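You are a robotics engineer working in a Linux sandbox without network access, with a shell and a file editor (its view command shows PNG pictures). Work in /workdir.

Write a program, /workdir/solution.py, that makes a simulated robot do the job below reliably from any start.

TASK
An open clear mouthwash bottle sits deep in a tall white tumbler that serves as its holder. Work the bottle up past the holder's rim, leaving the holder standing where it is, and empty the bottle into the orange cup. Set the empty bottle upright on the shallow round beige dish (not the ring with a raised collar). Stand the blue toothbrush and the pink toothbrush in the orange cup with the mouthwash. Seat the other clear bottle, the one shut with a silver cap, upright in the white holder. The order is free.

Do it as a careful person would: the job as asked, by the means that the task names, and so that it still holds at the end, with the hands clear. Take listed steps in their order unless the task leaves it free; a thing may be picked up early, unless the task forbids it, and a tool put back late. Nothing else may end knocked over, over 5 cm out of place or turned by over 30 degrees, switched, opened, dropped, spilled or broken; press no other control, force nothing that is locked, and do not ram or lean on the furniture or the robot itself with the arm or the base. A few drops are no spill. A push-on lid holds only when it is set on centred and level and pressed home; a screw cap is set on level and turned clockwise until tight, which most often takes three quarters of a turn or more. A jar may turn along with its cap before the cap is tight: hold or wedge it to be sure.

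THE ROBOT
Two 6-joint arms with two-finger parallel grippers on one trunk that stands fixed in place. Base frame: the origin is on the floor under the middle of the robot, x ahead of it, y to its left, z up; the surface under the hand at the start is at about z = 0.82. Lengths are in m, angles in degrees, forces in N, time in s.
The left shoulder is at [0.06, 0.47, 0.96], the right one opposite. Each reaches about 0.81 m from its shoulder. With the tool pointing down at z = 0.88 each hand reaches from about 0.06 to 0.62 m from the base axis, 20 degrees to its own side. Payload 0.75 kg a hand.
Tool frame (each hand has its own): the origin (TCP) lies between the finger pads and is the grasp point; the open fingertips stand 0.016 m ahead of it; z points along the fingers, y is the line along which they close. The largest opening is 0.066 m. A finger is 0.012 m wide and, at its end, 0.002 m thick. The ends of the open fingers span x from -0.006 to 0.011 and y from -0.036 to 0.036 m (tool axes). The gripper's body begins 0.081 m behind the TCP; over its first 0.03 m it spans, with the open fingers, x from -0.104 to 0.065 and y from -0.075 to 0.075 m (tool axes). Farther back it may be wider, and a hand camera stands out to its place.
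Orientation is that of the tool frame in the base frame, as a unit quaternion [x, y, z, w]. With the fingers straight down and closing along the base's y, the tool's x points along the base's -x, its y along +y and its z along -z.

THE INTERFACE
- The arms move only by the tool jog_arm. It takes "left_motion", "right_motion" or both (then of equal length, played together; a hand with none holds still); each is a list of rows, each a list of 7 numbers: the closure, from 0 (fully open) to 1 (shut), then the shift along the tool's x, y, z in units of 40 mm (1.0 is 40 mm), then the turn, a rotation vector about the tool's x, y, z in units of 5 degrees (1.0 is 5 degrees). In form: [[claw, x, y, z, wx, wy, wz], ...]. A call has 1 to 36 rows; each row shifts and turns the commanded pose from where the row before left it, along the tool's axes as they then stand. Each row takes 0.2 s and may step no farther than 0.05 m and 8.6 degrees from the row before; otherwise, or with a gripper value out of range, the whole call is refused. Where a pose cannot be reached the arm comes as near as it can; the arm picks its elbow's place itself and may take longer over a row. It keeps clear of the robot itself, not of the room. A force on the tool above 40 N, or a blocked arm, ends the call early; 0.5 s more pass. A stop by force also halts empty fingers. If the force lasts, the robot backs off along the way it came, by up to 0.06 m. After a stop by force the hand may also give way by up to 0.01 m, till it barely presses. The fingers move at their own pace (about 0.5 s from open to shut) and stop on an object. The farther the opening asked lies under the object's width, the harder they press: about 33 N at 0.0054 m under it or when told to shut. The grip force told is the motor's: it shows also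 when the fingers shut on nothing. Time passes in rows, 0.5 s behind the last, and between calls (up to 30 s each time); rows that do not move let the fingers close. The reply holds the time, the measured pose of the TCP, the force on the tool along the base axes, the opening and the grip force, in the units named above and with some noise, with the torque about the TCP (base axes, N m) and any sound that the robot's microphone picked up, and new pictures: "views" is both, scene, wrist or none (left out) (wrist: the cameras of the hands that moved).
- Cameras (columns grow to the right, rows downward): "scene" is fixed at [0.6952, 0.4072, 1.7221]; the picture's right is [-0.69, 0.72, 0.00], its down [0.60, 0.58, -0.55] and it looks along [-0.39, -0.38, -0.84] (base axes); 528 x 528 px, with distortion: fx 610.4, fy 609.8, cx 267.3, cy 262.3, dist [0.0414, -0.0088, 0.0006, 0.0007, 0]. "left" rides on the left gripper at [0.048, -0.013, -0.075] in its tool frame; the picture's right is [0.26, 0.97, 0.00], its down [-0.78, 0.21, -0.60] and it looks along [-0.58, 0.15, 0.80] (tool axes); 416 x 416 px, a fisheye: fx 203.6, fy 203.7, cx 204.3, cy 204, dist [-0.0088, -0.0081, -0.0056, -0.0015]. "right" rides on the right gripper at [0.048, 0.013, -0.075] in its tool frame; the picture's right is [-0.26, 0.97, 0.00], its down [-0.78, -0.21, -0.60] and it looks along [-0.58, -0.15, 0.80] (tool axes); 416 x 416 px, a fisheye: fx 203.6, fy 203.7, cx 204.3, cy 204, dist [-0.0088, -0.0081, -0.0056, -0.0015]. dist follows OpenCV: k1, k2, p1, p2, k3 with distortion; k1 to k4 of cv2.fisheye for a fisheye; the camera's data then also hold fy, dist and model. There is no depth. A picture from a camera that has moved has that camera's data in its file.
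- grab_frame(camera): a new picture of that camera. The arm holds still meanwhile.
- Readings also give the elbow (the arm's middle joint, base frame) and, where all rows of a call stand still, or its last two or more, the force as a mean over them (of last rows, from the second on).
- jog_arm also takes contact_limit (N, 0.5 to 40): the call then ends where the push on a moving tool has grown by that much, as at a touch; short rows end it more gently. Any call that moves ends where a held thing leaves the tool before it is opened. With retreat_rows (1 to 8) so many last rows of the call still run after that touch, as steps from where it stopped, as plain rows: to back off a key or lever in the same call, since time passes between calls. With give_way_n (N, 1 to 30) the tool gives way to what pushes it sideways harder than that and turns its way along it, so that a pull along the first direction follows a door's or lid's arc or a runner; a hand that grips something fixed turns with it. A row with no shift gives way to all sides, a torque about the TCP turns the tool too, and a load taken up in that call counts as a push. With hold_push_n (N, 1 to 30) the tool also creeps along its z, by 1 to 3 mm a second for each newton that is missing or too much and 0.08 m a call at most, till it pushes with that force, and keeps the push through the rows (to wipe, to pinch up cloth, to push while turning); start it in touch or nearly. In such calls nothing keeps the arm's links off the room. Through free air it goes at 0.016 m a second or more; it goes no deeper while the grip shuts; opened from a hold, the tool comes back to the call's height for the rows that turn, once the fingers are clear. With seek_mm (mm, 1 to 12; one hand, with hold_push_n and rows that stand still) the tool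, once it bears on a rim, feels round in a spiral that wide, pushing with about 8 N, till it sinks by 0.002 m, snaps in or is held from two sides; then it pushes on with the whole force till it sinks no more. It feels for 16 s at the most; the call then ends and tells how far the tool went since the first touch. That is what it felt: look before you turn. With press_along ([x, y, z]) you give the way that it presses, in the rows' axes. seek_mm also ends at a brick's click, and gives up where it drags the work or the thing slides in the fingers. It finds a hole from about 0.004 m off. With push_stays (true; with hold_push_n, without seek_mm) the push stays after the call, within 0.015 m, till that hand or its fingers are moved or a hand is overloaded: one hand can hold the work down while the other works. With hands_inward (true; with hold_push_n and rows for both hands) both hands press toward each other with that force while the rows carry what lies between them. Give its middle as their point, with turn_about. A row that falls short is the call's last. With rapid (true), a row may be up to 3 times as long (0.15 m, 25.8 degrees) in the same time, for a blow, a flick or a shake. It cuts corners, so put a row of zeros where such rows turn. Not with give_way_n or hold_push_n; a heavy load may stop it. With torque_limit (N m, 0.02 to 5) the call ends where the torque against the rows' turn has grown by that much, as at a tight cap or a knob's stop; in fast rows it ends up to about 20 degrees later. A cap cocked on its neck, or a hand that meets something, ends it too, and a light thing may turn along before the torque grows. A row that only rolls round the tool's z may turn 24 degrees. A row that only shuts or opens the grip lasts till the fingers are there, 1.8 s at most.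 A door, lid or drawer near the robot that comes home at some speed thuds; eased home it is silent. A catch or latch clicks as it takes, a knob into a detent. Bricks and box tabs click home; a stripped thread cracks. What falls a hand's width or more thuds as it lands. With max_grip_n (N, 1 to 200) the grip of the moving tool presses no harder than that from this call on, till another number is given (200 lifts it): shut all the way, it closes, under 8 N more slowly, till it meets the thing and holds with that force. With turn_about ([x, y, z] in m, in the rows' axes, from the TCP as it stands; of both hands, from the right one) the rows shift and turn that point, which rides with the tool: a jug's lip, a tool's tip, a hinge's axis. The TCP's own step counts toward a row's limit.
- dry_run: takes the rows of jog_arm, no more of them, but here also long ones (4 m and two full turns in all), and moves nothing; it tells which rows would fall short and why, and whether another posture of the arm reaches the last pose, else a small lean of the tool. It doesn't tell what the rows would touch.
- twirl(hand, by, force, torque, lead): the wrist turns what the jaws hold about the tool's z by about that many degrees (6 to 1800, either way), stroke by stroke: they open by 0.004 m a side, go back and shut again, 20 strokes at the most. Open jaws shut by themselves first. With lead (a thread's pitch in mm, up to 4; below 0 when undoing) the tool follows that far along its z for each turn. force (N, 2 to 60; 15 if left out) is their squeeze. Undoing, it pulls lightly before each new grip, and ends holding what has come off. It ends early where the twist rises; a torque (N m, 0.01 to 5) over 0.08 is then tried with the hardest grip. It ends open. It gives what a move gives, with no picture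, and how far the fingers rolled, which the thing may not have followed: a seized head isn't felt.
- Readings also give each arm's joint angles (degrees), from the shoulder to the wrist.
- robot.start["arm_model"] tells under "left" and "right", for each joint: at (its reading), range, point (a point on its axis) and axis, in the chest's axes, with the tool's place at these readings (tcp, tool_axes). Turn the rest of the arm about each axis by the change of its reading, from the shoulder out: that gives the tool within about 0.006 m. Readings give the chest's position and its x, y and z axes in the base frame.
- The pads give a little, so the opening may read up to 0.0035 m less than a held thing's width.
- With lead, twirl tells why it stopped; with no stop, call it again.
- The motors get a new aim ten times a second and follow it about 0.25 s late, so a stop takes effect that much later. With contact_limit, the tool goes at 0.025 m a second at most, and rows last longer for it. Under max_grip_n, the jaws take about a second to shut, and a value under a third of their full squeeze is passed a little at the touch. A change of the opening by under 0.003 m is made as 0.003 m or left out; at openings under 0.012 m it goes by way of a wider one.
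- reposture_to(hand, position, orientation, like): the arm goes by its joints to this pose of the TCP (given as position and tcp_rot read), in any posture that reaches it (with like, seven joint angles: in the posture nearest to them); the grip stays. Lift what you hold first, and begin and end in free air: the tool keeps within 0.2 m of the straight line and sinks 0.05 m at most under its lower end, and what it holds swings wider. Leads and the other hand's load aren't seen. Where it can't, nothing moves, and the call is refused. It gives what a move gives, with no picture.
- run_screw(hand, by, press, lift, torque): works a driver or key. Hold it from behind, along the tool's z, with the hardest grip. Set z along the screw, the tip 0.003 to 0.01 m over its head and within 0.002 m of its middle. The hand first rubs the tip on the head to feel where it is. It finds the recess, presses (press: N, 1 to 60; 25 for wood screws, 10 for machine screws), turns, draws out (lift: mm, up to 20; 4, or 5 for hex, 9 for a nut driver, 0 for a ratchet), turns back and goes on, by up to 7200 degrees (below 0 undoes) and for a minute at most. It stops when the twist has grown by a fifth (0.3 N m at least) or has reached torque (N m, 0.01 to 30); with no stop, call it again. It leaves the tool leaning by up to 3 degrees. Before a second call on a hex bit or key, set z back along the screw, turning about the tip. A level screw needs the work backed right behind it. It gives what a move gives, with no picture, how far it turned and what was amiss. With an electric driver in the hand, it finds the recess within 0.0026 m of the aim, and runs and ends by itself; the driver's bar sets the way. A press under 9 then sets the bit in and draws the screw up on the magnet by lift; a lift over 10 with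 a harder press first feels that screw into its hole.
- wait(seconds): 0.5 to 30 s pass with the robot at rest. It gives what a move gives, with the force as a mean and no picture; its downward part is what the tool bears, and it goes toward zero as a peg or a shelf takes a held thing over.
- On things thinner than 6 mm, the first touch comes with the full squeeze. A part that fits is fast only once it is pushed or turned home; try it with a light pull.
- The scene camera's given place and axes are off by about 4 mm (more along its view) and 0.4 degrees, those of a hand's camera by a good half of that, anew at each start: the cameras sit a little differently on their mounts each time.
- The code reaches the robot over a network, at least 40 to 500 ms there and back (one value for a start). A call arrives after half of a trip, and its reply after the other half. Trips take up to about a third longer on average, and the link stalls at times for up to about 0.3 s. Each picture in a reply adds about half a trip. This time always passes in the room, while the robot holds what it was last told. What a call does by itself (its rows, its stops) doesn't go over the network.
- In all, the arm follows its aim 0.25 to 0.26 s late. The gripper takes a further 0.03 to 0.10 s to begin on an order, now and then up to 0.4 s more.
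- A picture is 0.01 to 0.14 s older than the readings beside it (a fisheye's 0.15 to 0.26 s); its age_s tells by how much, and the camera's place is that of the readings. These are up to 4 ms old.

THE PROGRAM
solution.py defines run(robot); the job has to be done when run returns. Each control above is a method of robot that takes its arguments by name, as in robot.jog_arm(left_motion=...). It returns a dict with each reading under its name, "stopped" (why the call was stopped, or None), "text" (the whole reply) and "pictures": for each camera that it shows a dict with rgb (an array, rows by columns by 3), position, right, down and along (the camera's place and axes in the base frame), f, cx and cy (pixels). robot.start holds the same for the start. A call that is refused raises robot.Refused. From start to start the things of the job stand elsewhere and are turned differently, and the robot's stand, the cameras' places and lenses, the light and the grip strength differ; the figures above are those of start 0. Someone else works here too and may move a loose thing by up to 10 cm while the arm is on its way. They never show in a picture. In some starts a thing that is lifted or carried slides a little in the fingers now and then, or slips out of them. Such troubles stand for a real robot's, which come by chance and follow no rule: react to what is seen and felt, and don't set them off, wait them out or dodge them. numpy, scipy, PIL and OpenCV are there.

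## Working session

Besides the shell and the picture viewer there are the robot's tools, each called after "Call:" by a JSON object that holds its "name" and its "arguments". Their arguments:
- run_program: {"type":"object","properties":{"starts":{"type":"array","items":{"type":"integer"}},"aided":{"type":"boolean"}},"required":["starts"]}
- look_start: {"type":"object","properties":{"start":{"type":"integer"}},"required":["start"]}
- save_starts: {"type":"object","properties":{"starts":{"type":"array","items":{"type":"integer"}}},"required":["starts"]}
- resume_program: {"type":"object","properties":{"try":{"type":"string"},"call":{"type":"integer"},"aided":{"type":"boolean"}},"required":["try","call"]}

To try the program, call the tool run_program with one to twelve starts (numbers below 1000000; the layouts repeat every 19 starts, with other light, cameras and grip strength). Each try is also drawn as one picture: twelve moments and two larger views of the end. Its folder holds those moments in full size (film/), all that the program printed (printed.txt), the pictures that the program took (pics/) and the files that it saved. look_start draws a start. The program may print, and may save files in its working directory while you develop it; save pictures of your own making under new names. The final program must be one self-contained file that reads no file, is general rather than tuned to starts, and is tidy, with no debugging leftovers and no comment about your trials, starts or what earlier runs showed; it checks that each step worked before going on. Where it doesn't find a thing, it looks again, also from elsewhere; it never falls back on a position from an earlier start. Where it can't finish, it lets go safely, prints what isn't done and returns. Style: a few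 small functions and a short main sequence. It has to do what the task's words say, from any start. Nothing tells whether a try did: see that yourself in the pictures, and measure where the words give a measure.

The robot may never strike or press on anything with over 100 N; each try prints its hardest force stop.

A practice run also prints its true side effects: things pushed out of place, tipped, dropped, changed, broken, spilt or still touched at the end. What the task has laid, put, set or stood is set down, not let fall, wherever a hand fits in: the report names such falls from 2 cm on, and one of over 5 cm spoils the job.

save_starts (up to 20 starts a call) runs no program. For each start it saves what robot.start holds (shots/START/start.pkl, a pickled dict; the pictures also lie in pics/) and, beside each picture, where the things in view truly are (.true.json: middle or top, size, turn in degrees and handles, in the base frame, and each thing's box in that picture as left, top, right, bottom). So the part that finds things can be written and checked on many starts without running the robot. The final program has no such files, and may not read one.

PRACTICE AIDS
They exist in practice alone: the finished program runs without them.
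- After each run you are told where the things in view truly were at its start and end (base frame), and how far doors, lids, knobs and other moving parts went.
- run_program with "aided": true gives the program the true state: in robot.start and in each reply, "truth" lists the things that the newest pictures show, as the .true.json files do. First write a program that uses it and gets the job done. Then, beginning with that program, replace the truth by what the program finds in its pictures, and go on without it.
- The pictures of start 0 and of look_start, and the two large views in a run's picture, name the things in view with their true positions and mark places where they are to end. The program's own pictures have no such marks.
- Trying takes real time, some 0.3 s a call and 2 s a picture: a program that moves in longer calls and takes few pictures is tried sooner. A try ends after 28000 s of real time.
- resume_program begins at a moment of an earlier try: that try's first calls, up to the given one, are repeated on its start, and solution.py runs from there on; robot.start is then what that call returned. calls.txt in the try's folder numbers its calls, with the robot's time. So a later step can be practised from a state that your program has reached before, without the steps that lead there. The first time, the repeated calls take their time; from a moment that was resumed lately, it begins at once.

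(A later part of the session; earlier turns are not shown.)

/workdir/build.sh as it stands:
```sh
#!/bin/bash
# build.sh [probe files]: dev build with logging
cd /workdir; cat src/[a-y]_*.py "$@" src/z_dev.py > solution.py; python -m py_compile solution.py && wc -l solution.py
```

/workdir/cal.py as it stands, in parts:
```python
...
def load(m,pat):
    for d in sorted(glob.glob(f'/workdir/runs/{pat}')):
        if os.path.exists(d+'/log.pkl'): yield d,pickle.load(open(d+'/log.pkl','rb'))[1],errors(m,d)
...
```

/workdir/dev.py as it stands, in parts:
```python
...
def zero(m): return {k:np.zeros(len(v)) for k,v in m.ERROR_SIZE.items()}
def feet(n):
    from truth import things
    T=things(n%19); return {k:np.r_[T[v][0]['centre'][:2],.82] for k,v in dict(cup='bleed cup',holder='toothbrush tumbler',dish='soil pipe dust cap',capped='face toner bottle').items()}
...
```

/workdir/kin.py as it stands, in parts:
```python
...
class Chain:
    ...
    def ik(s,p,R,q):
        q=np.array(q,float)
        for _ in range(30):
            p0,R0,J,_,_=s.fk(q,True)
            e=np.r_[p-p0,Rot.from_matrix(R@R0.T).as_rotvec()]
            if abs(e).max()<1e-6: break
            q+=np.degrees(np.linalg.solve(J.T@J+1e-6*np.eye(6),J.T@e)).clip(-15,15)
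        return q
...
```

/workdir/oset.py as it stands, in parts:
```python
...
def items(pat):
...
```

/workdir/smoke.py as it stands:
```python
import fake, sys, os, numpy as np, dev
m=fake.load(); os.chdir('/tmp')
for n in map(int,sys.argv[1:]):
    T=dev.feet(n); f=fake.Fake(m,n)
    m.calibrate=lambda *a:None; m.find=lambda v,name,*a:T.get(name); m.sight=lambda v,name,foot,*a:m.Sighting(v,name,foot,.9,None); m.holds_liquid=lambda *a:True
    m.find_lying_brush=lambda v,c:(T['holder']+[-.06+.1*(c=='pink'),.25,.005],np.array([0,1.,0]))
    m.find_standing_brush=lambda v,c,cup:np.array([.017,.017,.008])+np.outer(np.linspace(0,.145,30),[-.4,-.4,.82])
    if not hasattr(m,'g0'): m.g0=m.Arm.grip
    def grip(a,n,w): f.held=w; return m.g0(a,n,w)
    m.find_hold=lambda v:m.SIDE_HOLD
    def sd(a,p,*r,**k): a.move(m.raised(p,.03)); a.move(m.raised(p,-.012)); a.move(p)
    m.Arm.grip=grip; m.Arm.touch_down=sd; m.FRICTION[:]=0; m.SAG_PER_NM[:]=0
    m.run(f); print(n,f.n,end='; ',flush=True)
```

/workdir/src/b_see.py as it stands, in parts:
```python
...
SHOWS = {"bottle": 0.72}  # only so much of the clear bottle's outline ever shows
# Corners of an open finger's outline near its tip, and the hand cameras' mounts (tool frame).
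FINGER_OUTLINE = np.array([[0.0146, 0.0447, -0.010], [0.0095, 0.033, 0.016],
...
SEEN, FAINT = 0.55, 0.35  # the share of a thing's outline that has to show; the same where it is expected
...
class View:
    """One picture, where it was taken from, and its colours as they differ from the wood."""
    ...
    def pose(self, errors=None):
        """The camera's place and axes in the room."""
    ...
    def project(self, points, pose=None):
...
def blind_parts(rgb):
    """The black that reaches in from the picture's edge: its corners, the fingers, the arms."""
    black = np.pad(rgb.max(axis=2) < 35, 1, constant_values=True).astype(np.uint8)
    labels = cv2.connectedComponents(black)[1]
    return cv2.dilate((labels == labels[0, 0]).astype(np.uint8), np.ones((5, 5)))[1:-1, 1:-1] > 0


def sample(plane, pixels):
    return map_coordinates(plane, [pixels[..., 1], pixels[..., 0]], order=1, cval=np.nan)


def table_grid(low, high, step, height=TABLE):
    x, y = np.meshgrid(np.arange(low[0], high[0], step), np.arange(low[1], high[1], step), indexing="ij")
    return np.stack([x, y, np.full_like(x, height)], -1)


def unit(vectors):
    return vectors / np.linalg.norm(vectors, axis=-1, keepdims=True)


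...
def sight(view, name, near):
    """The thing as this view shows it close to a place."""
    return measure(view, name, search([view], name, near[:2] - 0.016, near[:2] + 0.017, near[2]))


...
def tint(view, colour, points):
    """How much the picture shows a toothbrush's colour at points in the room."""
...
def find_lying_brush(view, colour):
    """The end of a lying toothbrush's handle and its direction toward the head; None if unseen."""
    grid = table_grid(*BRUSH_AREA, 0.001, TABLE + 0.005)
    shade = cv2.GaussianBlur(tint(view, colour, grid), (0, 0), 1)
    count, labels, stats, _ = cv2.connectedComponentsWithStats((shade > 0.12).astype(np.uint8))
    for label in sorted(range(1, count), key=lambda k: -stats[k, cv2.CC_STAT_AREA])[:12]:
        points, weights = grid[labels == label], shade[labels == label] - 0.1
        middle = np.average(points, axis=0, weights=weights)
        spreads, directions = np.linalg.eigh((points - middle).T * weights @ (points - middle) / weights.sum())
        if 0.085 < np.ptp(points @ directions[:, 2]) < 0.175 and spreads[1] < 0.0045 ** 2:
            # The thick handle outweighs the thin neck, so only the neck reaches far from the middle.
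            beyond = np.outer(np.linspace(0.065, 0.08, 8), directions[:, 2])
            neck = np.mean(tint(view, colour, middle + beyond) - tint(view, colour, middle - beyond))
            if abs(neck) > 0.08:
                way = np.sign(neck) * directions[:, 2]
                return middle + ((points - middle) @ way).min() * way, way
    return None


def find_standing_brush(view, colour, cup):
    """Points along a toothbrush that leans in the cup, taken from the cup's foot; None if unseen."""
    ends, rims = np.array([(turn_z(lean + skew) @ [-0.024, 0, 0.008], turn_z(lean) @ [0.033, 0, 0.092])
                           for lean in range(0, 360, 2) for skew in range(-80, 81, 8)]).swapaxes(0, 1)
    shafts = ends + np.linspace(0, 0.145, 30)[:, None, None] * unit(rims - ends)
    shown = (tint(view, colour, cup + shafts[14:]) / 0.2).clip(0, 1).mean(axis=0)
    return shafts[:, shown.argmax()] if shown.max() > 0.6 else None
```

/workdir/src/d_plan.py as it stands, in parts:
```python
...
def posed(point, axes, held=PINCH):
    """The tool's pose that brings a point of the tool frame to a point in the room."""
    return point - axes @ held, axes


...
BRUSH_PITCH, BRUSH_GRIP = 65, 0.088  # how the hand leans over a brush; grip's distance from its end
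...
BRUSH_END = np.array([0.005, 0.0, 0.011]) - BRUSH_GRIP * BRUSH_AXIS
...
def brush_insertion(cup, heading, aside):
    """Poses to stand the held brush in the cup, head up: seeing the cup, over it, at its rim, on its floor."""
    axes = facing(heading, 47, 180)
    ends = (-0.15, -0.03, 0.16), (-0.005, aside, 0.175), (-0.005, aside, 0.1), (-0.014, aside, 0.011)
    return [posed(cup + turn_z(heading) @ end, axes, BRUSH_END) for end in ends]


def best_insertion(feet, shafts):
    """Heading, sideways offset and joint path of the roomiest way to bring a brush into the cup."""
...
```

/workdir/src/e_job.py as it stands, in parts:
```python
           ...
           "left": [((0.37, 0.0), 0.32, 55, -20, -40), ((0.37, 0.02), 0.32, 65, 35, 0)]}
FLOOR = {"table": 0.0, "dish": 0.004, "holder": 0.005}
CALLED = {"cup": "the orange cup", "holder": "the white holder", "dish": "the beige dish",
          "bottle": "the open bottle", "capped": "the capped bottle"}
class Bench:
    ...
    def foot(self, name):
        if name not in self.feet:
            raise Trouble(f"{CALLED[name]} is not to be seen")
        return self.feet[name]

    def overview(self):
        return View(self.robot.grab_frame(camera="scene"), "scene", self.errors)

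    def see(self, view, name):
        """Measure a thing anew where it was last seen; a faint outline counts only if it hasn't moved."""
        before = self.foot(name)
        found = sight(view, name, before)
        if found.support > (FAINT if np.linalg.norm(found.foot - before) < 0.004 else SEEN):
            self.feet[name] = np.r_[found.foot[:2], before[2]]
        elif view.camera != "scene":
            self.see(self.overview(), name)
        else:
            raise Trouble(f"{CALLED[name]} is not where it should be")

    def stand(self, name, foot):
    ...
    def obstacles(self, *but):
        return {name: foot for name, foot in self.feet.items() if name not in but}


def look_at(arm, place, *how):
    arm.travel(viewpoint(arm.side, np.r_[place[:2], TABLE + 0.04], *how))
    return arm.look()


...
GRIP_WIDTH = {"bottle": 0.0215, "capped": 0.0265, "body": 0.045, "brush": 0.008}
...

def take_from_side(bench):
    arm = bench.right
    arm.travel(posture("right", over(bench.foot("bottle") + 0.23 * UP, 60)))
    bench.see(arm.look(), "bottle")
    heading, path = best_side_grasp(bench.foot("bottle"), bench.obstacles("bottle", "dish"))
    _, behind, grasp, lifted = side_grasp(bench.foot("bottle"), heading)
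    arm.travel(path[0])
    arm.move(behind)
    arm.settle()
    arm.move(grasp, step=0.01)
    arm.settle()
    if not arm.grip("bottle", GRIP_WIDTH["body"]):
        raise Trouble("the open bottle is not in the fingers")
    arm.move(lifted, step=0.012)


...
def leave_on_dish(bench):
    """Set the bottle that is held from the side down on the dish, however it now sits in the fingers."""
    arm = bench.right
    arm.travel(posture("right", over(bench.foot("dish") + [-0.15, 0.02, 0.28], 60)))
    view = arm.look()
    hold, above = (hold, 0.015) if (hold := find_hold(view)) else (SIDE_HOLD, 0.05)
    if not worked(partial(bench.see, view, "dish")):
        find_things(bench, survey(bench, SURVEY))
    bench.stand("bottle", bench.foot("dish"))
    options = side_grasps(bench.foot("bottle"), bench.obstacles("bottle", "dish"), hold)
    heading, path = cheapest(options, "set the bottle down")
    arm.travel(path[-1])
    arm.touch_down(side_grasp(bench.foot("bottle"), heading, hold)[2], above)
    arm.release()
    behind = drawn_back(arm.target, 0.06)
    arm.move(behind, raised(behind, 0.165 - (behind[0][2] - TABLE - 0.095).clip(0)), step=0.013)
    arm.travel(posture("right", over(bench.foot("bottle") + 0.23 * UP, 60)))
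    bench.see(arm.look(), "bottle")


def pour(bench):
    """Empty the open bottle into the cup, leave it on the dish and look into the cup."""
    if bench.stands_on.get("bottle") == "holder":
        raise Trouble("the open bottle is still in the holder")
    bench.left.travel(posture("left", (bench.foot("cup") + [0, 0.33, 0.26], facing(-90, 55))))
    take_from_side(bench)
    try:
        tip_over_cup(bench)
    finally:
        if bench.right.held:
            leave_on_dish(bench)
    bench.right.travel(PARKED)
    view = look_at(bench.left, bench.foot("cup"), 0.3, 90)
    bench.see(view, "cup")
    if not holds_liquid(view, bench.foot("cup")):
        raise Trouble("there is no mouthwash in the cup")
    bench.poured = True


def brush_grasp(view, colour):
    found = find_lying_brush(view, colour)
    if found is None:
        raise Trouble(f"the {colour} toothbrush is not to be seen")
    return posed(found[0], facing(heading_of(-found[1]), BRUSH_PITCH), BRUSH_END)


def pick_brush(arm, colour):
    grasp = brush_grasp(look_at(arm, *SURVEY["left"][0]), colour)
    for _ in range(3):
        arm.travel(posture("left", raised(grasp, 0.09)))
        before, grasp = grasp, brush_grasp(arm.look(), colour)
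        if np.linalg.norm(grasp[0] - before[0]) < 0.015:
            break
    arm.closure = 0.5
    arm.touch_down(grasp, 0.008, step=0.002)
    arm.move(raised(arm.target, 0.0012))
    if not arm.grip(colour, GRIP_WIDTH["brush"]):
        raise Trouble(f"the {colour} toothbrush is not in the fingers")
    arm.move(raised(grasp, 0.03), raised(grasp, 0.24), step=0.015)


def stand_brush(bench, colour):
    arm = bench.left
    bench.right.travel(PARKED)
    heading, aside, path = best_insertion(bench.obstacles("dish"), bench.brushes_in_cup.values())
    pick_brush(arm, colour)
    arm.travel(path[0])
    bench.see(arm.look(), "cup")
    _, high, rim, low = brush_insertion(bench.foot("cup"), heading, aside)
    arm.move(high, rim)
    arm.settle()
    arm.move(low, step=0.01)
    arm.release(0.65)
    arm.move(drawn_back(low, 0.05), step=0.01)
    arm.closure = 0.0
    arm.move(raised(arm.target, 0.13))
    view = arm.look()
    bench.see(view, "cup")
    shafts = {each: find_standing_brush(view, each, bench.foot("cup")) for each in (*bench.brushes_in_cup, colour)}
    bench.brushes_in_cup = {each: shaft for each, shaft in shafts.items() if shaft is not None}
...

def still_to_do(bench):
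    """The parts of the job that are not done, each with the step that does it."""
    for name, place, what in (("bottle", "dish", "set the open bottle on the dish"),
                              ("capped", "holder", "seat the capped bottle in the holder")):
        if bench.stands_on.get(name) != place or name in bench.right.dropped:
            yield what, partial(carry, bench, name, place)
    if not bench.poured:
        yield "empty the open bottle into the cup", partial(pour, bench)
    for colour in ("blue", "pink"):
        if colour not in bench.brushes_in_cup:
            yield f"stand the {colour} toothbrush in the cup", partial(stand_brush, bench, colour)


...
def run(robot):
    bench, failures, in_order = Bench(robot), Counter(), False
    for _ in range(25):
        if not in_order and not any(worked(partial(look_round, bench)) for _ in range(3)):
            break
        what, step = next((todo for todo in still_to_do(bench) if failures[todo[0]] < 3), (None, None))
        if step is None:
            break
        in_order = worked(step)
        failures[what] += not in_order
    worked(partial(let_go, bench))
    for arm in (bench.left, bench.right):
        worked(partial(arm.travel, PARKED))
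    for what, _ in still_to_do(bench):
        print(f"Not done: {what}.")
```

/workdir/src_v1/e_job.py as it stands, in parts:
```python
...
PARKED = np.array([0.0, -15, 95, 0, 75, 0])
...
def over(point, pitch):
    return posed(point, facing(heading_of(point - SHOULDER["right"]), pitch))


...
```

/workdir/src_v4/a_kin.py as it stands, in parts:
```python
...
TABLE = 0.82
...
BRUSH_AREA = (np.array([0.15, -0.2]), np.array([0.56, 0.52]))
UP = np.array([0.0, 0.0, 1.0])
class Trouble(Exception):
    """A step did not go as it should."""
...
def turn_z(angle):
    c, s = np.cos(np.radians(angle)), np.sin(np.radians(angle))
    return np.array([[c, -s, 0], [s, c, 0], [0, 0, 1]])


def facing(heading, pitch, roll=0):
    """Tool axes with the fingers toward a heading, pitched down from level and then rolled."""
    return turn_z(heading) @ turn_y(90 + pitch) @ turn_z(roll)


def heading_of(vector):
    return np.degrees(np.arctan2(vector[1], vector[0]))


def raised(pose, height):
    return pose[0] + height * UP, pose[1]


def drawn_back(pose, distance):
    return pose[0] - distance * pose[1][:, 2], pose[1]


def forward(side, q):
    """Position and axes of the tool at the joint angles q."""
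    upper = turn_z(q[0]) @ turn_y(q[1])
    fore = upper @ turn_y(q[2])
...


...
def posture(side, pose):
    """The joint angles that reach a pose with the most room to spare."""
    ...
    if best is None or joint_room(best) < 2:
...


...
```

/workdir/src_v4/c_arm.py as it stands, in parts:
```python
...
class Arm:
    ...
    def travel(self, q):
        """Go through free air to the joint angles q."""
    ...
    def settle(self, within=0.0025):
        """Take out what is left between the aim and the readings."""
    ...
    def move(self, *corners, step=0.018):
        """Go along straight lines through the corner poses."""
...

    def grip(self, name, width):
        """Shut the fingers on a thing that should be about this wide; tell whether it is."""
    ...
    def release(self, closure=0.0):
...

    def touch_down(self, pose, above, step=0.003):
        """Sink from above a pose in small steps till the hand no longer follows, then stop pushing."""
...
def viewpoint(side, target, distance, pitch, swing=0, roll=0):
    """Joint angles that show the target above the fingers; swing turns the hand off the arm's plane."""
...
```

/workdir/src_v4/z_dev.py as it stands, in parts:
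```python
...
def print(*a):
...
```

```bash
cd /workdir; cat > t46.py <<'EOF'
import pickle,numpy as np,dev,cv2,itertools
m=dev.lib(); globals().update({k:getattr(m,k) for k in 'table_grid BRUSH_AREA TABLE tint UP unit turn_z'.split()})
BRUSH_STEPS = np.array([(0.0, 0.0, -1), (0.099, 0.004, 0.5), (0.099, -0.004, 0.5), (0.156, 0.0, 1)])
def find_lying_brush(view, colour):
    grid = table_grid(*BRUSH_AREA, 0.001, TABLE + 0.005)
    shade = cv2.GaussianBlur(tint(view, colour, grid), (0, 0), 1)
    count, labels, stats, _ = cv2.connectedComponentsWithStats((shade > 0.12).astype(np.uint8))
    fits = []
    for label in sorted(range(1, count), key=lambda k: -stats[k, cv2.CC_STAT_AREA])[:12]:
        points, weights = grid[labels == label], shade[labels == label] - 0.1
        middle = np.average(points, axis=0, weights=weights)
        spreads, directions = np.linalg.eigh((points - middle).T * weights @ (points - middle) / weights.sum())
        if 0.06 < np.ptp(points @ directions[:, 2]) < 0.175 and spreads[1] < 0.0045 ** 2:
            for way in (directions[:, 2], -directions[:, 2]):
                ends = middle - np.outer(np.arange(0.035, 0.1, 0.001), way)
                gaps = np.outer(np.arange(0.001, 0.008, 0.001), way)
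                edges = (ends[:, None] + BRUSH_STEPS[:, :2] @ [way, np.cross(UP, way)])[:, :, None]
                before, after = (tint(view, colour, edges + s * gaps).clip(0).mean(axis=2) for s in (-1, 1))
                scores = (before - after) @ BRUSH_STEPS[:, 2] / (weights.mean() + 0.1)
                fits.append((scores.max(), ends[scores.argmax()], way))
    return sorted(fits,key=lambda f:-f[0])
D=pickle.load(open('bset.pkl','rb')); R=[]
for k,(run,i,r,e,c,ctr,t,eye) in enumerate(D):
    v=m.View(r,'left',e); F=find_lying_brush(v,c); dist=np.linalg.norm(eye-ctr)
    if not F: print('none',run,i,c); continue
    sc,end,way=F[0]; d=end+.078*way-ctr; R.append((dist,sc,sc-F[1][0],d@way*1000,d@np.cross(UP,way)*1000,way[1]))
    if abs(R[-1][3])>6 or abs(R[-1][4])>6 or sc<1.2 or way[1]<0: print(run[1:3],run[-2:],i,c,np.round(R[-1],2))
R=np.array(R); R=R[np.abs(R[:,3:5]).max(1)<20]
for sel in (R[:,0]<.26,R[:,0]>=.26): print(sel.sum()); print(np.percentile(R[sel,1:5],[0,5,50,95,100],axis=0).round(2).T)
EOF
time python t46.py
```

```text
14 29 138 blue [ 0.4   1.86  0.38 -1.64  7.11  1.  ]
14 29 138 pink [ 0.42  2.11  0.32 -2.44  7.16  1.  ]
14 29 140 blue [ 0.17  3.24  0.67 -3.47  7.37  1.  ]
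14 29 140 pink [ 0.21  3.07  0.72 -3.27  6.49  1.  ]
14 29 160 blue [  0.39   1.23   0.03 251.23  55.25  -0.98]
14 29 160 pink [   0.39    2.3     0.33 -187.54  -41.18    0.99]
14 29 163 pink [ 0.42  2.16  0.34 -1.27  7.87  1.  ]
14 29 165 pink [ 0.17  3.25  0.81 -1.28  7.06  1.  ]
14 36 140 blue [  0.36   1.09   0.23 190.48   1.5   -0.93]
14 36 140 pink [0.36 1.95 0.29 0.05 6.53 1.  ]
14 37 125 blue [0.4  1.24 0.68 1.06 6.67 1.  ]
14 37 125 pink [ 0.41  1.88  0.26 -2.97  7.09  1.  ]
14 37 132 blue [0.4  1.2  0.62 0.7  6.95 1.  ]
14 37 132 pink [ 0.41  1.8   0.29 -2.71  7.5   1.  ]
14 37 157 blue [0.4  1.26 0.6  1.32 6.77 1.  ]
14 37 157 pink [ 0.42  1.85  0.31 -1.83  7.27  1.  ]
14 37 164 blue [0.4  1.17 0.52 1.35 6.96 1.  ]
14 37 164 pink [ 0.42  1.79  0.3  -3.09  7.32  1.  ]
14 37 189 blue [0.4  1.19 0.51 0.72 6.39 1.  ]
14 37 189 pink [ 0.41  1.86  0.34 -2.17  6.76  1.  ]
14 37 196 blue [0.4  1.27 0.63 0.68 7.07 1.  ]
14 37 196 pink [ 0.42  1.77  0.32 -2.53  7.58  1.  ]
14 37 221 blue [0.4  1.19 0.68 0.66 6.67 1.  ]
14 37 221 pink [ 0.42  1.77  0.33 -3.23  6.95  1.  ]
14 38 148 pink [0.39 1.93 0.19 2.83 6.02 1.  ]
14 39 151 blue [   0.4     1.53    0.34 -280.99 -135.19    0.68]
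14 39 154 blue [   0.41    1.71    0.61 -311.59  -21.41    0.98]
14 40 126 blue [0.39 1.24 0.15 1.34 6.07 1.  ]
14 40 126 pink [ 0.41  1.68  0.37 -2.75  6.95  1.  ]
14 40 128 blue [ 0.17  2.83  0.47 -1.73  6.82  1.  ]
14 40 128 pink [ 0.21  3.    0.63 -2.34  7.87  1.  ]
14 40 147 pink [   0.38    2.11    0.44 -179.57  -39.95    0.92]
14 40 150 pink [ 0.41  1.77  0.38 -2.9   7.03  1.  ]
14 40 152 pink [ 0.17  2.99  0.65 -1.73  7.07  1.  ]
14 41 176 blue [  0.29   1.13   0.13 249.49 -67.98  -0.97]
14 42 119 pink [ 0.41  1.86  0.32 -1.64  6.17  1.  ]
14 42 121 pink [ 0.21  2.82  0.61 -1.67  6.22  1.  ]
14 42 140 blue [  0.4    1.21   0.12 255.21  32.33  -0.91]
14 42 140 pink [   0.4     2.21    0.43 -195.66   -4.83    0.96]
14 42 143 blue [  0.41   0.84   0.25 332.07 -40.53  -1.  ]
14 42 143 pink [ 0.41  1.73  0.26 -1.52  6.02  1.  ]
14 42 169 blue [  0.43   0.85   0.38 288.53 -78.97  -1.  ]
14 42 171 blue [  0.39   0.86   0.11 245.1  -41.42  -0.96]
14 42 171 pink [  0.39   1.43   0.06 257.51 -47.57  -0.98]
14 42 175 blue [   0.38    1.11    0.13 -205.68  121.01    0.96]
14 42 175 pink [   0.38    1.5     0.03 -113.26  132.5     0.93]
14 42 194 blue [  0.44   0.72   0.26 291.11 -77.91  -1.  ]
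14 43 154 blue [ 0.27  1.49  0.32 59.69 -3.88 -0.96]
14 43 197 blue [   0.37    1.51    0.07 -201.57  -68.48    0.65]
14 46 130 pink [ 0.41  1.83  0.31 -2.05  6.14  1.  ]
14 46 151 pink [0.4  1.95 0.31 1.23 6.15 1.  ]
15 29 126 blue [ 0.4   1.84  0.41 -0.97  7.72  1.  ]
15 29 126 pink [ 0.42  2.14  0.36 -1.54  7.71  1.  ]
15 29 128 blue [ 0.17  3.16  0.63 -3.84  7.64  1.  ]
15 29 128 pink [ 0.21  3.01  0.73 -3.36  6.54  1.  ]
15 29 147 blue [   0.39    1.29    0.22 -259.45  -79.3     0.94]
15 29 150 pink [ 0.42  2.21  0.4  -1.79  7.14  1.  ]
15 29 152 pink [ 0.17  3.19  0.77 -1.51  7.24  1.  ]
15 47 126 blue [ 0.39  1.39  0.15 -0.25  8.33  1.  ]
15 47 126 pink [ 0.41  1.89  0.32 -1.59  8.92  1.  ]
15 47 128 blue [ 0.18  3.25  0.65 -4.41  7.81  1.  ]
15 47 128 pink [ 0.21  3.07  0.67 -3.34  8.33  1.  ]
15 47 148 blue [   0.38    1.58    0.32 -199.23  -94.2     0.65]
15 47 148 pink [ 0.38  1.85  0.27 -1.13  6.76  1.  ]
15 47 151 pink [ 0.41  1.99  0.35 -1.52  9.08  1.  ]
15 47 153 pink [ 0.18  2.91  0.7  -1.78  8.02  1.  ]
15 48 124 blue [0.4  1.76 0.38 1.65 7.78 1.  ]
15 48 124 pink [0.42 2.05 0.29 0.4  8.05 1.  ]
15 48 126 blue [ 0.17  3.35  0.68 -2.44  7.27  1.  ]
15 48 126 pink [ 0.21  2.89  0.7  -2.56  6.41  1.  ]
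15 48 144 blue [   0.39    1.24    0.13 -238.19  -84.52    0.93]
15 48 147 pink [ 0.42  2.08  0.26 -0.55  8.17  1.  ]
15 48 149 pink [ 0.17  3.13  0.73 -1.05  7.66  1.  ]
15 49 209 blue [ 0.4   1.28  0.62 -0.75  6.19  1.  ]
15 49 209 pink [ 0.42  1.85  0.28 -3.47  6.88  1.  ]
15 49 233 pink [ 0.42  1.89  0.39 -3.74  7.08  1.  ]
15 50 124 blue [0.39 1.47 0.29 0.12 6.56 1.  ]
15 50 124 pink [ 0.4   1.86  0.28 -1.2   7.12  1.  ]
15 50 126 pink [ 0.21  3.3   0.63 -2.86  6.12  1.  ]
15 50 146 blue [   0.39    1.56    0.6  -270.3   -90.41    0.77]
15 50 146 pink [   0.39    2.08    0.17 -209.97  -64.87    0.84]
15 50 149 pink [ 0.4   1.6   0.36 -1.64  6.95  1.  ]
16 49 126 blue [ 0.4   1.32  0.57 -0.6   7.33  1.  ]
16 49 126 pink [ 0.42  1.67  0.27 -4.53  7.87  1.  ]
16 49 150 pink [ 0.42  1.78  0.24 -3.53  7.06  1.  ]
16 52 124 pink [ 0.41  1.86  0.44 -1.66  6.48  1.  ]
16 52 145 pink [   0.38    1.8     0.   -158.13  -70.38    0.94]
16 52 148 pink [ 0.41  2.04  0.36 -1.76  6.3   1.  ]
16 53 146 blue [  0.4    1.41   0.09 268.92  67.34  -0.86]
16 54 151 blue [   0.37    1.37    0.24 -161.18 -102.69    0.83]
16 55 145 pink [   0.36    2.04    0.06 -129.04  -29.69    0.87]
16 55 169 pink [ 0.44  1.27  0.18 -6.04  4.5   1.  ]
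16 55 171 pink [ 0.39  1.16  0.11 -4.01  4.91  1.  ]
16 55 175 blue [  0.35   1.45   0.4  104.28 -54.51  -0.99]
16 55 198 blue [  0.18   0.87   0.19 360.63 -18.71  -0.94]
16 55 226 blue [  0.35   1.4    0.32 105.61 -53.73  -0.99]
16 56 165 blue [0.4  1.46 0.5  0.49 7.4  1.  ]
16 56 165 pink [ 0.42  1.85  0.28 -2.58  7.95  1.  ]
16 56 189 blue [ 0.4   1.44  0.28 -0.56  7.62  0.99]
16 56 189 pink [ 0.42  1.92  0.26 -2.49  8.12  1.  ]
16 56 214 blue [ 0.4   1.31  0.14 -3.7   7.83  0.99]
16 56 214 pink [ 0.43  1.86  0.29 -1.59  8.54  1.  ]
16 56 216 blue [ 0.18  3.18  0.51 -2.69  6.26  0.99]
16 56 216 pink [ 0.22  2.58  0.44 -3.28  6.57  1.  ]
16 56 237 pink [ 0.42  1.82  0.28 -2.65  7.95  1.  ]
16 57 168 pink [0.21 2.99 0.62 0.31 6.31 1.  ]
16 57 186 pink [0.39 1.83 0.26 3.86 7.79 1.  ]
16 58 149 blue [   0.41    1.24    0.31 -311.2   -29.81    0.98]
16 59 127 blue [0.39 1.12 0.33 0.69 7.11 1.  ]
16 59 127 pink [ 0.41  1.66  0.38 -3.03  7.67  1.  ]
16 59 129 blue [ 0.17  3.09  0.57 -3.48  7.41  1.  ]
16 59 129 pink [ 0.21  3.08  0.71 -3.66  7.51  1.  ]
16 59 153 blue [  0.41   0.72   0.26 320.21 -32.56  -1.  ]
16 59 153 pink [ 0.41  1.74  0.34 -3.14  7.47  1.  ]
16 59 155 pink [ 0.17  3.    0.66 -2.24  7.53  1.  ]
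16 60 234 pink [   0.38    1.6     0.31 -181.21   12.88    0.94]
16 60 236 blue [  0.28   0.95   0.16 287.44 -27.46  -0.97]
16 60 266 pink [   0.38    1.8     0.58 -183.45   11.2     0.93]
16 60 268 blue [  0.28   0.95   0.15 288.4  -27.43  -0.97]
16 60 298 pink [   0.38    1.54    0.17 -183.32   13.84    0.94]
16 60 300 blue [  0.28   0.99   0.21 287.94 -28.55  -0.97]
89
[[ 1.56  2.65  3.07  3.34  3.56]
 [ 0.09  0.46  0.66  0.78  0.82]
 [-4.41 -3.87 -2.03  0.4   2.24]
 [ 0.25  2.09  4.71  7.65  8.33]]
163
[[ 1.12  1.24  1.85  2.13  2.53]
 [ 0.07  0.15  0.33  0.59  0.7 ]
 [-6.04 -4.04 -1.59  1.9   3.86]
 [ 1.33  2.83  4.88  7.94  9.08]]
real	0m46.060s
user	0m44.730s
sys	0m2.208s
```

```bash
cd /workdir; cat > t47.py <<'EOF'
import pickle,numpy as np,dev,cv2,collections
m=dev.lib(); D=pickle.load(open('sset.pkl','rb'))
ends, rims = np.array([(m.turn_z(lean + skew) @ [-0.024, 0, 0.008], m.turn_z(lean) @ [0.033, 0, 0.092]) for lean in range(0, 360, 2) for skew in range(-80, 81, 8)]).swapaxes(0, 1)
shafts = ends + np.linspace(0, 0.145, 30)[:, None, None] * m.unit(rims - ends)
def score(view,colour,cup,a,b,gap,full):
    P=cup+shafts[a:b]; side=gap*m.unit(np.cross(P-view.pose()[0],rims-ends))
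    on,l,r=(m.tint(view,colour,P+s*side).clip(0) for s in (0,1,-1))
    return ((on-np.maximum(l,r))/full).clip(0,1).mean(axis=0).max()
V={}
for run,i,c,r,e,cup,n in D:
    v=m.View(r,c,e); cup=m.sight(v,'cup',cup).foot
    for par in ((14,30,.008,.12),(14,27,.008,.12),(10,27,.008,.1),(18,27,.008,.12)):
        for col in ('blue','pink'):
            pres=n==2 or (n==1 and (col=='blue')!=(run=='014_start37'))
            V.setdefault((par,col,c,pres),[]).append(score(v,col,cup,*par))
for k in sorted(V): print(k,len(V[k]),np.sort(V[k])[:4].round(2) if k[3] else np.sort(V[k])[-4:].round(2))
EOF
python t47.py
```

```text
((10, 27, 0.008, 0.1), 'blue', 'left', False) 1 [0.]
((10, 27, 0.008, 0.1), 'blue', 'left', True) 52 [0.63 0.7  0.79 0.82]
((10, 27, 0.008, 0.1), 'blue', 'scene', False) 5 [0. 0. 0. 0.]
((10, 27, 0.008, 0.1), 'blue', 'scene', True) 10 [0.   0.   0.83 0.84]
((10, 27, 0.008, 0.1), 'pink', 'left', False) 26 [0.67 0.67 0.68 0.7 ]
((10, 27, 0.008, 0.1), 'pink', 'left', True) 27 [0.62 0.74 0.78 0.79]
((10, 27, 0.008, 0.1), 'pink', 'scene', False) 12 [0.52 0.53 0.62 0.98]
((10, 27, 0.008, 0.1), 'pink', 'scene', True) 3 [1. 1. 1.]
((14, 27, 0.008, 0.12), 'blue', 'left', False) 1 [0.]
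((14, 27, 0.008, 0.12), 'blue', 'left', True) 52 [0.62 0.76 0.85 0.87]
((14, 27, 0.008, 0.12), 'blue', 'scene', False) 5 [0. 0. 0. 0.]
((14, 27, 0.008, 0.12), 'blue', 'scene', True) 10 [0.   0.   0.84 0.85]
((14, 27, 0.008, 0.12), 'pink', 'left', False) 26 [0.59 0.6  0.61 0.62]
((14, 27, 0.008, 0.12), 'pink', 'left', True) 27 [0.72 0.83 0.83 0.86]
((14, 27, 0.008, 0.12), 'pink', 'scene', False) 12 [0.61 0.61 0.8  0.99]
((14, 27, 0.008, 0.12), 'pink', 'scene', True) 3 [1. 1. 1.]
((14, 30, 0.008, 0.12), 'blue', 'left', False) 1 [0.]
((14, 30, 0.008, 0.12), 'blue', 'left', True) 52 [0.62 0.64 0.82 0.88]
((14, 30, 0.008, 0.12), 'blue', 'scene', False) 5 [0. 0. 0. 0.]
((14, 30, 0.008, 0.12), 'blue', 'scene', True) 10 [0.   0.   0.86 0.86]
((14, 30, 0.008, 0.12), 'pink', 'left', False) 26 [0.48 0.49 0.5  0.55]
((14, 30, 0.008, 0.12), 'pink', 'left', True) 27 [0.77 0.77 0.84 0.85]
((14, 30, 0.008, 0.12), 'pink', 'scene', False) 12 [0.61 0.63 0.84 0.99]
((14, 30, 0.008, 0.12), 'pink', 'scene', True) 3 [0.99 1.   1.  ]
((18, 27, 0.008, 0.12), 'blue', 'left', False) 1 [0.]
((18, 27, 0.008, 0.12), 'blue', 'left', True) 52 [0.46 0.65 0.79 0.82]
((18, 27, 0.008, 0.12), 'blue', 'scene', False) 5 [0. 0. 0. 0.]
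((18, 27, 0.008, 0.12), 'blue', 'scene', True) 10 [0.   0.   0.83 0.89]
((18, 27, 0.008, 0.12), 'pink', 'left', False) 26 [0.53 0.54 0.56 0.59]
((18, 27, 0.008, 0.12), 'pink', 'left', True) 27 [0.74 0.78 0.81 0.94]
((18, 27, 0.008, 0.12), 'pink', 'scene', False) 12 [0.87 0.88 1.   1.  ]
((18, 27, 0.008, 0.12), 'pink', 'scene', True) 3 [1. 1. 1.]
```

```bash
cd /workdir; python - <<'EOF'
def sub(path, old, new):
    s=open(path).read(); assert s.count(old)==1, (path, old, s.count(old)); open(path,'w').write(s.replace(old,new))
s=open('src/b_see.py').read()
a=s.index("        if 0.085 < np.ptp(points"); b=s.index("def find_standing_brush")
s=s[:a]+'''        if 0.06 < np.ptp(points @ directions[:, 2]) < 0.175 and spreads[1] < 0.0045 ** 2:
            fits = [fit_brush(view, colour, middle, way) for way in (directions[:, 2], -directions[:, 2])]
            score, end, way = max(fits, key=lambda fit: fit[0])
            if score > 0.85 * (weights.mean() + 0.1):
                return end, way
    return None


'''+s[b:]
s=s.replace('''def find_lying_brush(view, colour):''','''def fit_brush(view, colour, middle, way):
    """Slide a toothbrush's edges along a line; gives the best score, the handle's end there and the way."""
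    ends = middle - np.outer(np.arange(0.035, 0.1, 0.001), way)
    edges = ends[:, None, None] + (BRUSH_EDGES[:, :2] @ [way, np.cross(UP, way)])[:, None]
    gaps = np.outer(np.arange(0.001, 0.008, 0.001), way)
    before, after = (tint(view, colour, edges + s * gaps).clip(0).mean(axis=2) for s in (-1, 1))
    scores = (before - after) @ BRUSH_EDGES[:, 2]
    return scores.max(), ends[scores.argmax()], way


def find_lying_brush(view, colour):''')
s=s.replace('''# Corners of an open''','''# A toothbrush's end, shoulders and tip: how far along and across it they lie, and how its colour drops there.
BRUSH_EDGES = np.array([(0.0, 0.0, -1), (0.099, 0.004, 0.5), (0.099, -0.004, 0.5), (0.156, 0.0, 1)])
# Corners of an open''')
s=s.replace('''    return shafts[:, shown.argmax()] if shown.max() > 0.6 else None''','''    enough = 0.62 if colour == "pink" else 0.4  # the filled cup itself looks a little pink
    return shafts[:, shown.argmax()] if shown.max() > enough else None''')
open('src/b_see.py','w').write(s)

sub('src/e_job.py','''    def see(self, view, name):
        """Measure a thing anew where it was last seen; a faint outline counts only if it hasn't moved."""
        before = self.foot(name)
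        found = sight(view, name, before)
        if found.support > (FAINT if np.linalg.norm(found.foot - before) < 0.004 else SEEN):
            self.feet[name] = np.r_[found.foot[:2], before[2]]
        elif view.camera != "scene":
            self.see(self.overview(), name)
        else:
            raise Trouble(f"{CALLED[name]} is not where it should be")
''','''    def shows(self, view, name):
        """Measure a thing anew where it was last seen; a faint outline counts only if it hasn't moved."""
        before = self.foot(name)
        found = sight(view, name, before)
        shown = found.support > (FAINT if np.linalg.norm(found.foot - before) < 0.004 else SEEN)
        if shown:
            self.feet[name] = np.r_[found.foot[:2], before[2]]
        return shown

    def see(self, view, name):
        """Make sure of a thing by a hand's view or else the scene camera; a dazzled camera proves nothing."""
        if not (self.shows(view, name) or self.shows(self.overview(), name) or view.washed_out):
            raise Trouble(f"{CALLED[name]} is not where it should be")
''')
sub('src/e_job.py','''def take_from_side(bench):
    arm = bench.right
    arm.travel(posture("right", over(bench.foot("bottle") + 0.23 * UP, 60)))
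    bench.see(arm.look(), "bottle")
    heading,''','''def see_bottle(bench):
    """Measure the open bottle where it stands free."""
    bench.left.travel(PARKED)
    bench.right.travel(posture("right", over(bench.foot("bottle") + 0.23 * UP, 60)))
    bench.see(bench.right.look(), "bottle")


def take_from_side(bench):
    """Grip the open bottle round its body and lift it."""
    arm = bench.right
    heading,''')
sub('src/e_job.py','''(behind[0][2] - TABLE - 0.095).clip(0)), step=0.013)
    arm.travel(posture("right", over(bench.foot("bottle") + 0.23 * UP, 60)))
    bench.see(arm.look(), "bottle")
''','''(behind[0][2] - TABLE - 0.095).clip(0)), step=0.013)
''')
sub('src/e_job.py','''        raise Trouble("the open bottle is still in the holder")
''','''        raise Trouble("the open bottle is still in the holder")
    see_bottle(bench)
''')
sub('src/e_job.py','''    bench.poured = True
''','''    bench.poured = True
    see_bottle(bench)
''')
s=open('src/e_job.py').read()
a=s.index("def brush_grasp("); b=s.index("def still_to_do")
s=s[:a]+'''def brush_grasp(view, colour):
    """The left hand's pose to pinch a lying toothbrush; None if the view shows none."""
    found = find_lying_brush(view, colour)
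    return found and posed(found[0], facing(heading_of(-found[1]), BRUSH_PITCH), BRUSH_END)


def locate_brush(arm, colour):
    """The grasp of a toothbrush that two looks agree on, as they do only if it lies on the table."""
    grasps = []
    for grasp in filter(None, (brush_grasp(look_at(arm, *look), colour) for look in BRUSH_LOOKS)):
        if any(np.linalg.norm(grasp[0] - other[0]) < 0.012 for other in grasps):
            return grasp
        grasps.append(grasp)
    return None


def pick_brush(arm, colour, grasp):
    """Measure a lying toothbrush anew from close by, feel for the table, pinch its handle and lift it."""
    for _ in range(3):
        arm.travel(posture("left", raised(grasp, 0.09)))
        before, grasp = grasp, brush_grasp(arm.look(), colour)
        if grasp is None:
            raise Trouble(f"the {colour} toothbrush is not where it should be")
        if np.linalg.norm(grasp[0] - before[0]) < 0.015:
            break
    arm.closure = 0.5
    arm.touch_down(grasp, 0.008, step=0.002)
    arm.move(raised(arm.target, 0.0012))
    if not arm.grip(colour, GRIP_WIDTH["brush"]):
        raise Trouble(f"the {colour} toothbrush is not in the fingers")
    arm.move(raised(grasp, 0.03), raised(grasp, 0.24), step=0.015)


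def insert_brush(bench, heading, aside, path):
    """Bring the held toothbrush down to the cup's floor, let it go and draw back."""
    arm = bench.left
    arm.travel(path[0])
    bench.see(arm.look(), "cup")
    _, high, rim, low = brush_insertion(bench.foot("cup"), heading, aside)
    arm.move(high, rim)
    arm.settle()
    arm.move(low, step=0.01)
    arm.release(0.65)
    arm.move(drawn_back(low, 0.05), step=0.01)
    arm.closure = 0.0
    arm.move(raised(arm.target, 0.13))


def see_brushes(bench, colours):
    """Find the toothbrushes that should stand in the cup, from another side where one hides the other."""
    shafts = {}
    for look in CUP_LOOKS:
        view = look_at(bench.left, bench.foot("cup"), *look)
        bench.see(view, "cup")
        found = {colour: find_standing_brush(view, colour, bench.foot("cup")) for colour in colours}
        shafts = {colour: shaft for colour, shaft in found.items() if shaft is not None} | shafts
        if len(shafts) == len(colours):
            break
    bench.brushes_in_cup = shafts


def stand_brush(bench, colour):
    """Stand a toothbrush in the cup, head up."""
    bench.right.travel(PARKED)
    grasp = locate_brush(bench.left, colour)
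    if grasp:
        insertion = best_insertion(bench.obstacles("dish"), bench.brushes_in_cup.values())
        pick_brush(bench.left, colour, grasp)
        insert_brush(bench, *insertion)
    see_brushes(bench, [*bench.brushes_in_cup, colour])
    if colour not in bench.brushes_in_cup:
        raise Trouble(f"the {colour} toothbrush is not standing in the cup")


'''+s[b:]
s=s.replace('''FLOOR = {''','''BRUSH_LOOKS = [((0.35, 0.22), 0.38, 80, 0, 0), ((0.35, 0.24), 0.34, 65, 25, 0), ((0.36, 0.16), 0.38, 75, 0, 45),
               ((0.33, 0.3), 0.36, 70, -20, 0), ((0.37, 0.02), 0.38, 75, 0, 45)]
CUP_LOOKS = [(0.32, 60, 0), (0.32, 65, 35), (0.32, 55, -25, -40)]
FLOOR = {''',1)
s=s.replace("failures[todo[0]] < 3","failures[todo[0]] < 5").replace("for _ in range(25):","for _ in range(30):")
open('src/e_job.py','w').write(s)
EOF
./build.sh; python --version; cat > t48.py <<'EOF'
"""coverage of the brush looks"""
import pickle,numpy as np,dev,cv2,cal
from PIL import Image
m=dev.lib(); s,L=pickle.load(open('runs/016_start58/log.pkl','rb')); e=dev.zero(m)
r=[r for n,k,r in L if isinstance(r,dict) and 'left' in r.get('pictures',{})][0]; v=m.View(r,'left',e); blind=m.blind_parts(v.rgb).astype(float)
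g=m.table_grid(*m.BRUSH_AREA,.002); ims=[]
for (p,*how) in m.BRUSH_LOOKS:
    q=m.viewpoint('left',np.r_[p,.86],*how); v.joints=q; print((m.forward('left',q)[0]*100).round(),(v.pose()[0]*100).round(),q.round())
    im=np.nan_to_num(m.sample(1-blind,v.project(g)))*255; im=np.stack([im]*3,-1).astype(np.uint8).copy()
    cv2.rectangle(im,(int((.13+.2)/.002),int((.264-.15)/.002)),(int((.385+.2)/.002),int((.414-.15)/.002)),(255,0,0)); ims.append(np.pad(im,((2,2),(2,2),(0,0)),constant_values=128))
Image.fromarray(np.vstack([np.hstack(ims[:3]),np.hstack(ims[3:]+ims[:1])])).save('/tmp/a.png')
for n in range(19):
    c=dev.feet(n)['cup']
    try: print([round(m.forward('left',m.viewpoint('left',c+[0,0,.04],*h))[0][2]-.82,2).item() for h in m.CUP_LOOKS],end='')
    except Exception as x: print(n,x)
EOF
python t48.py
```

```text
1289 solution.py
Python 3.13.15
[ 30.  28. 115.] [ 24.  31. 121.] [-38. -15.  90.  -0.  95.   3.]
[ 23.  28. 109.] [ 15.  29. 113.] [-63. -32. 118.  19.  78. -51.]
[ 32.  24. 114.] [ 30.  30. 121.] [-40. -11.  87.  -1.  89.  50.]
[ 27.  40. 111.] [ 21.  45. 117.] [ -5. -36. 114. -14.  88.  46.]
[ 34.  11. 114.] [ 33.  17. 121.] [-51.  13.  58.  -1.  94.  49.]
[0.24, 0.25, 0.22][0.24, 0.25, 0.22][0.24, 0.25, 0.22][0.24, 0.25, 0.22][0.24, 0.25, 0.22][0.24, 0.25, 0.22][0.24, 0.25, 0.22][0.24, 0.25, 0.22][0.24, 0.25, 0.22][0.24, 0.25, 0.22][0.24, 0.25, 0.22][0.24, 0.25, 0.22][0.24, 0.25, 0.22][0.24, 0.25, 0.22][0.24, 0.25, 0.22][0.24, 0.25, 0.22][0.24, 0.25, 0.22][0.24, 0.25, 0.22][0.24, 0.25, 0.22]
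```

View /tmp/a.png

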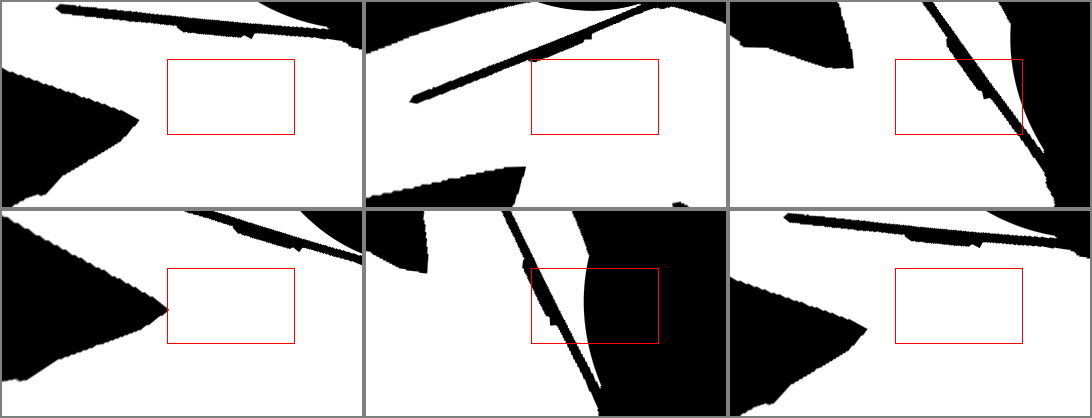

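```bash
cd /workdir; sed -i 's/CUP_LOOKS = .*/CUP_LOOKS = [(0.33, 60, 0), (0.33, 65, 35), (0.35, 55, -25, -40)]/' src/e_job.py; ./build.sh; python smoke.py 0 3 7 13 14 16 2>&1 | tail -5
```

```text
1289 solution.py
0 152; 3 152; 7 152; 13 152; 14 152; 16 152; 
```

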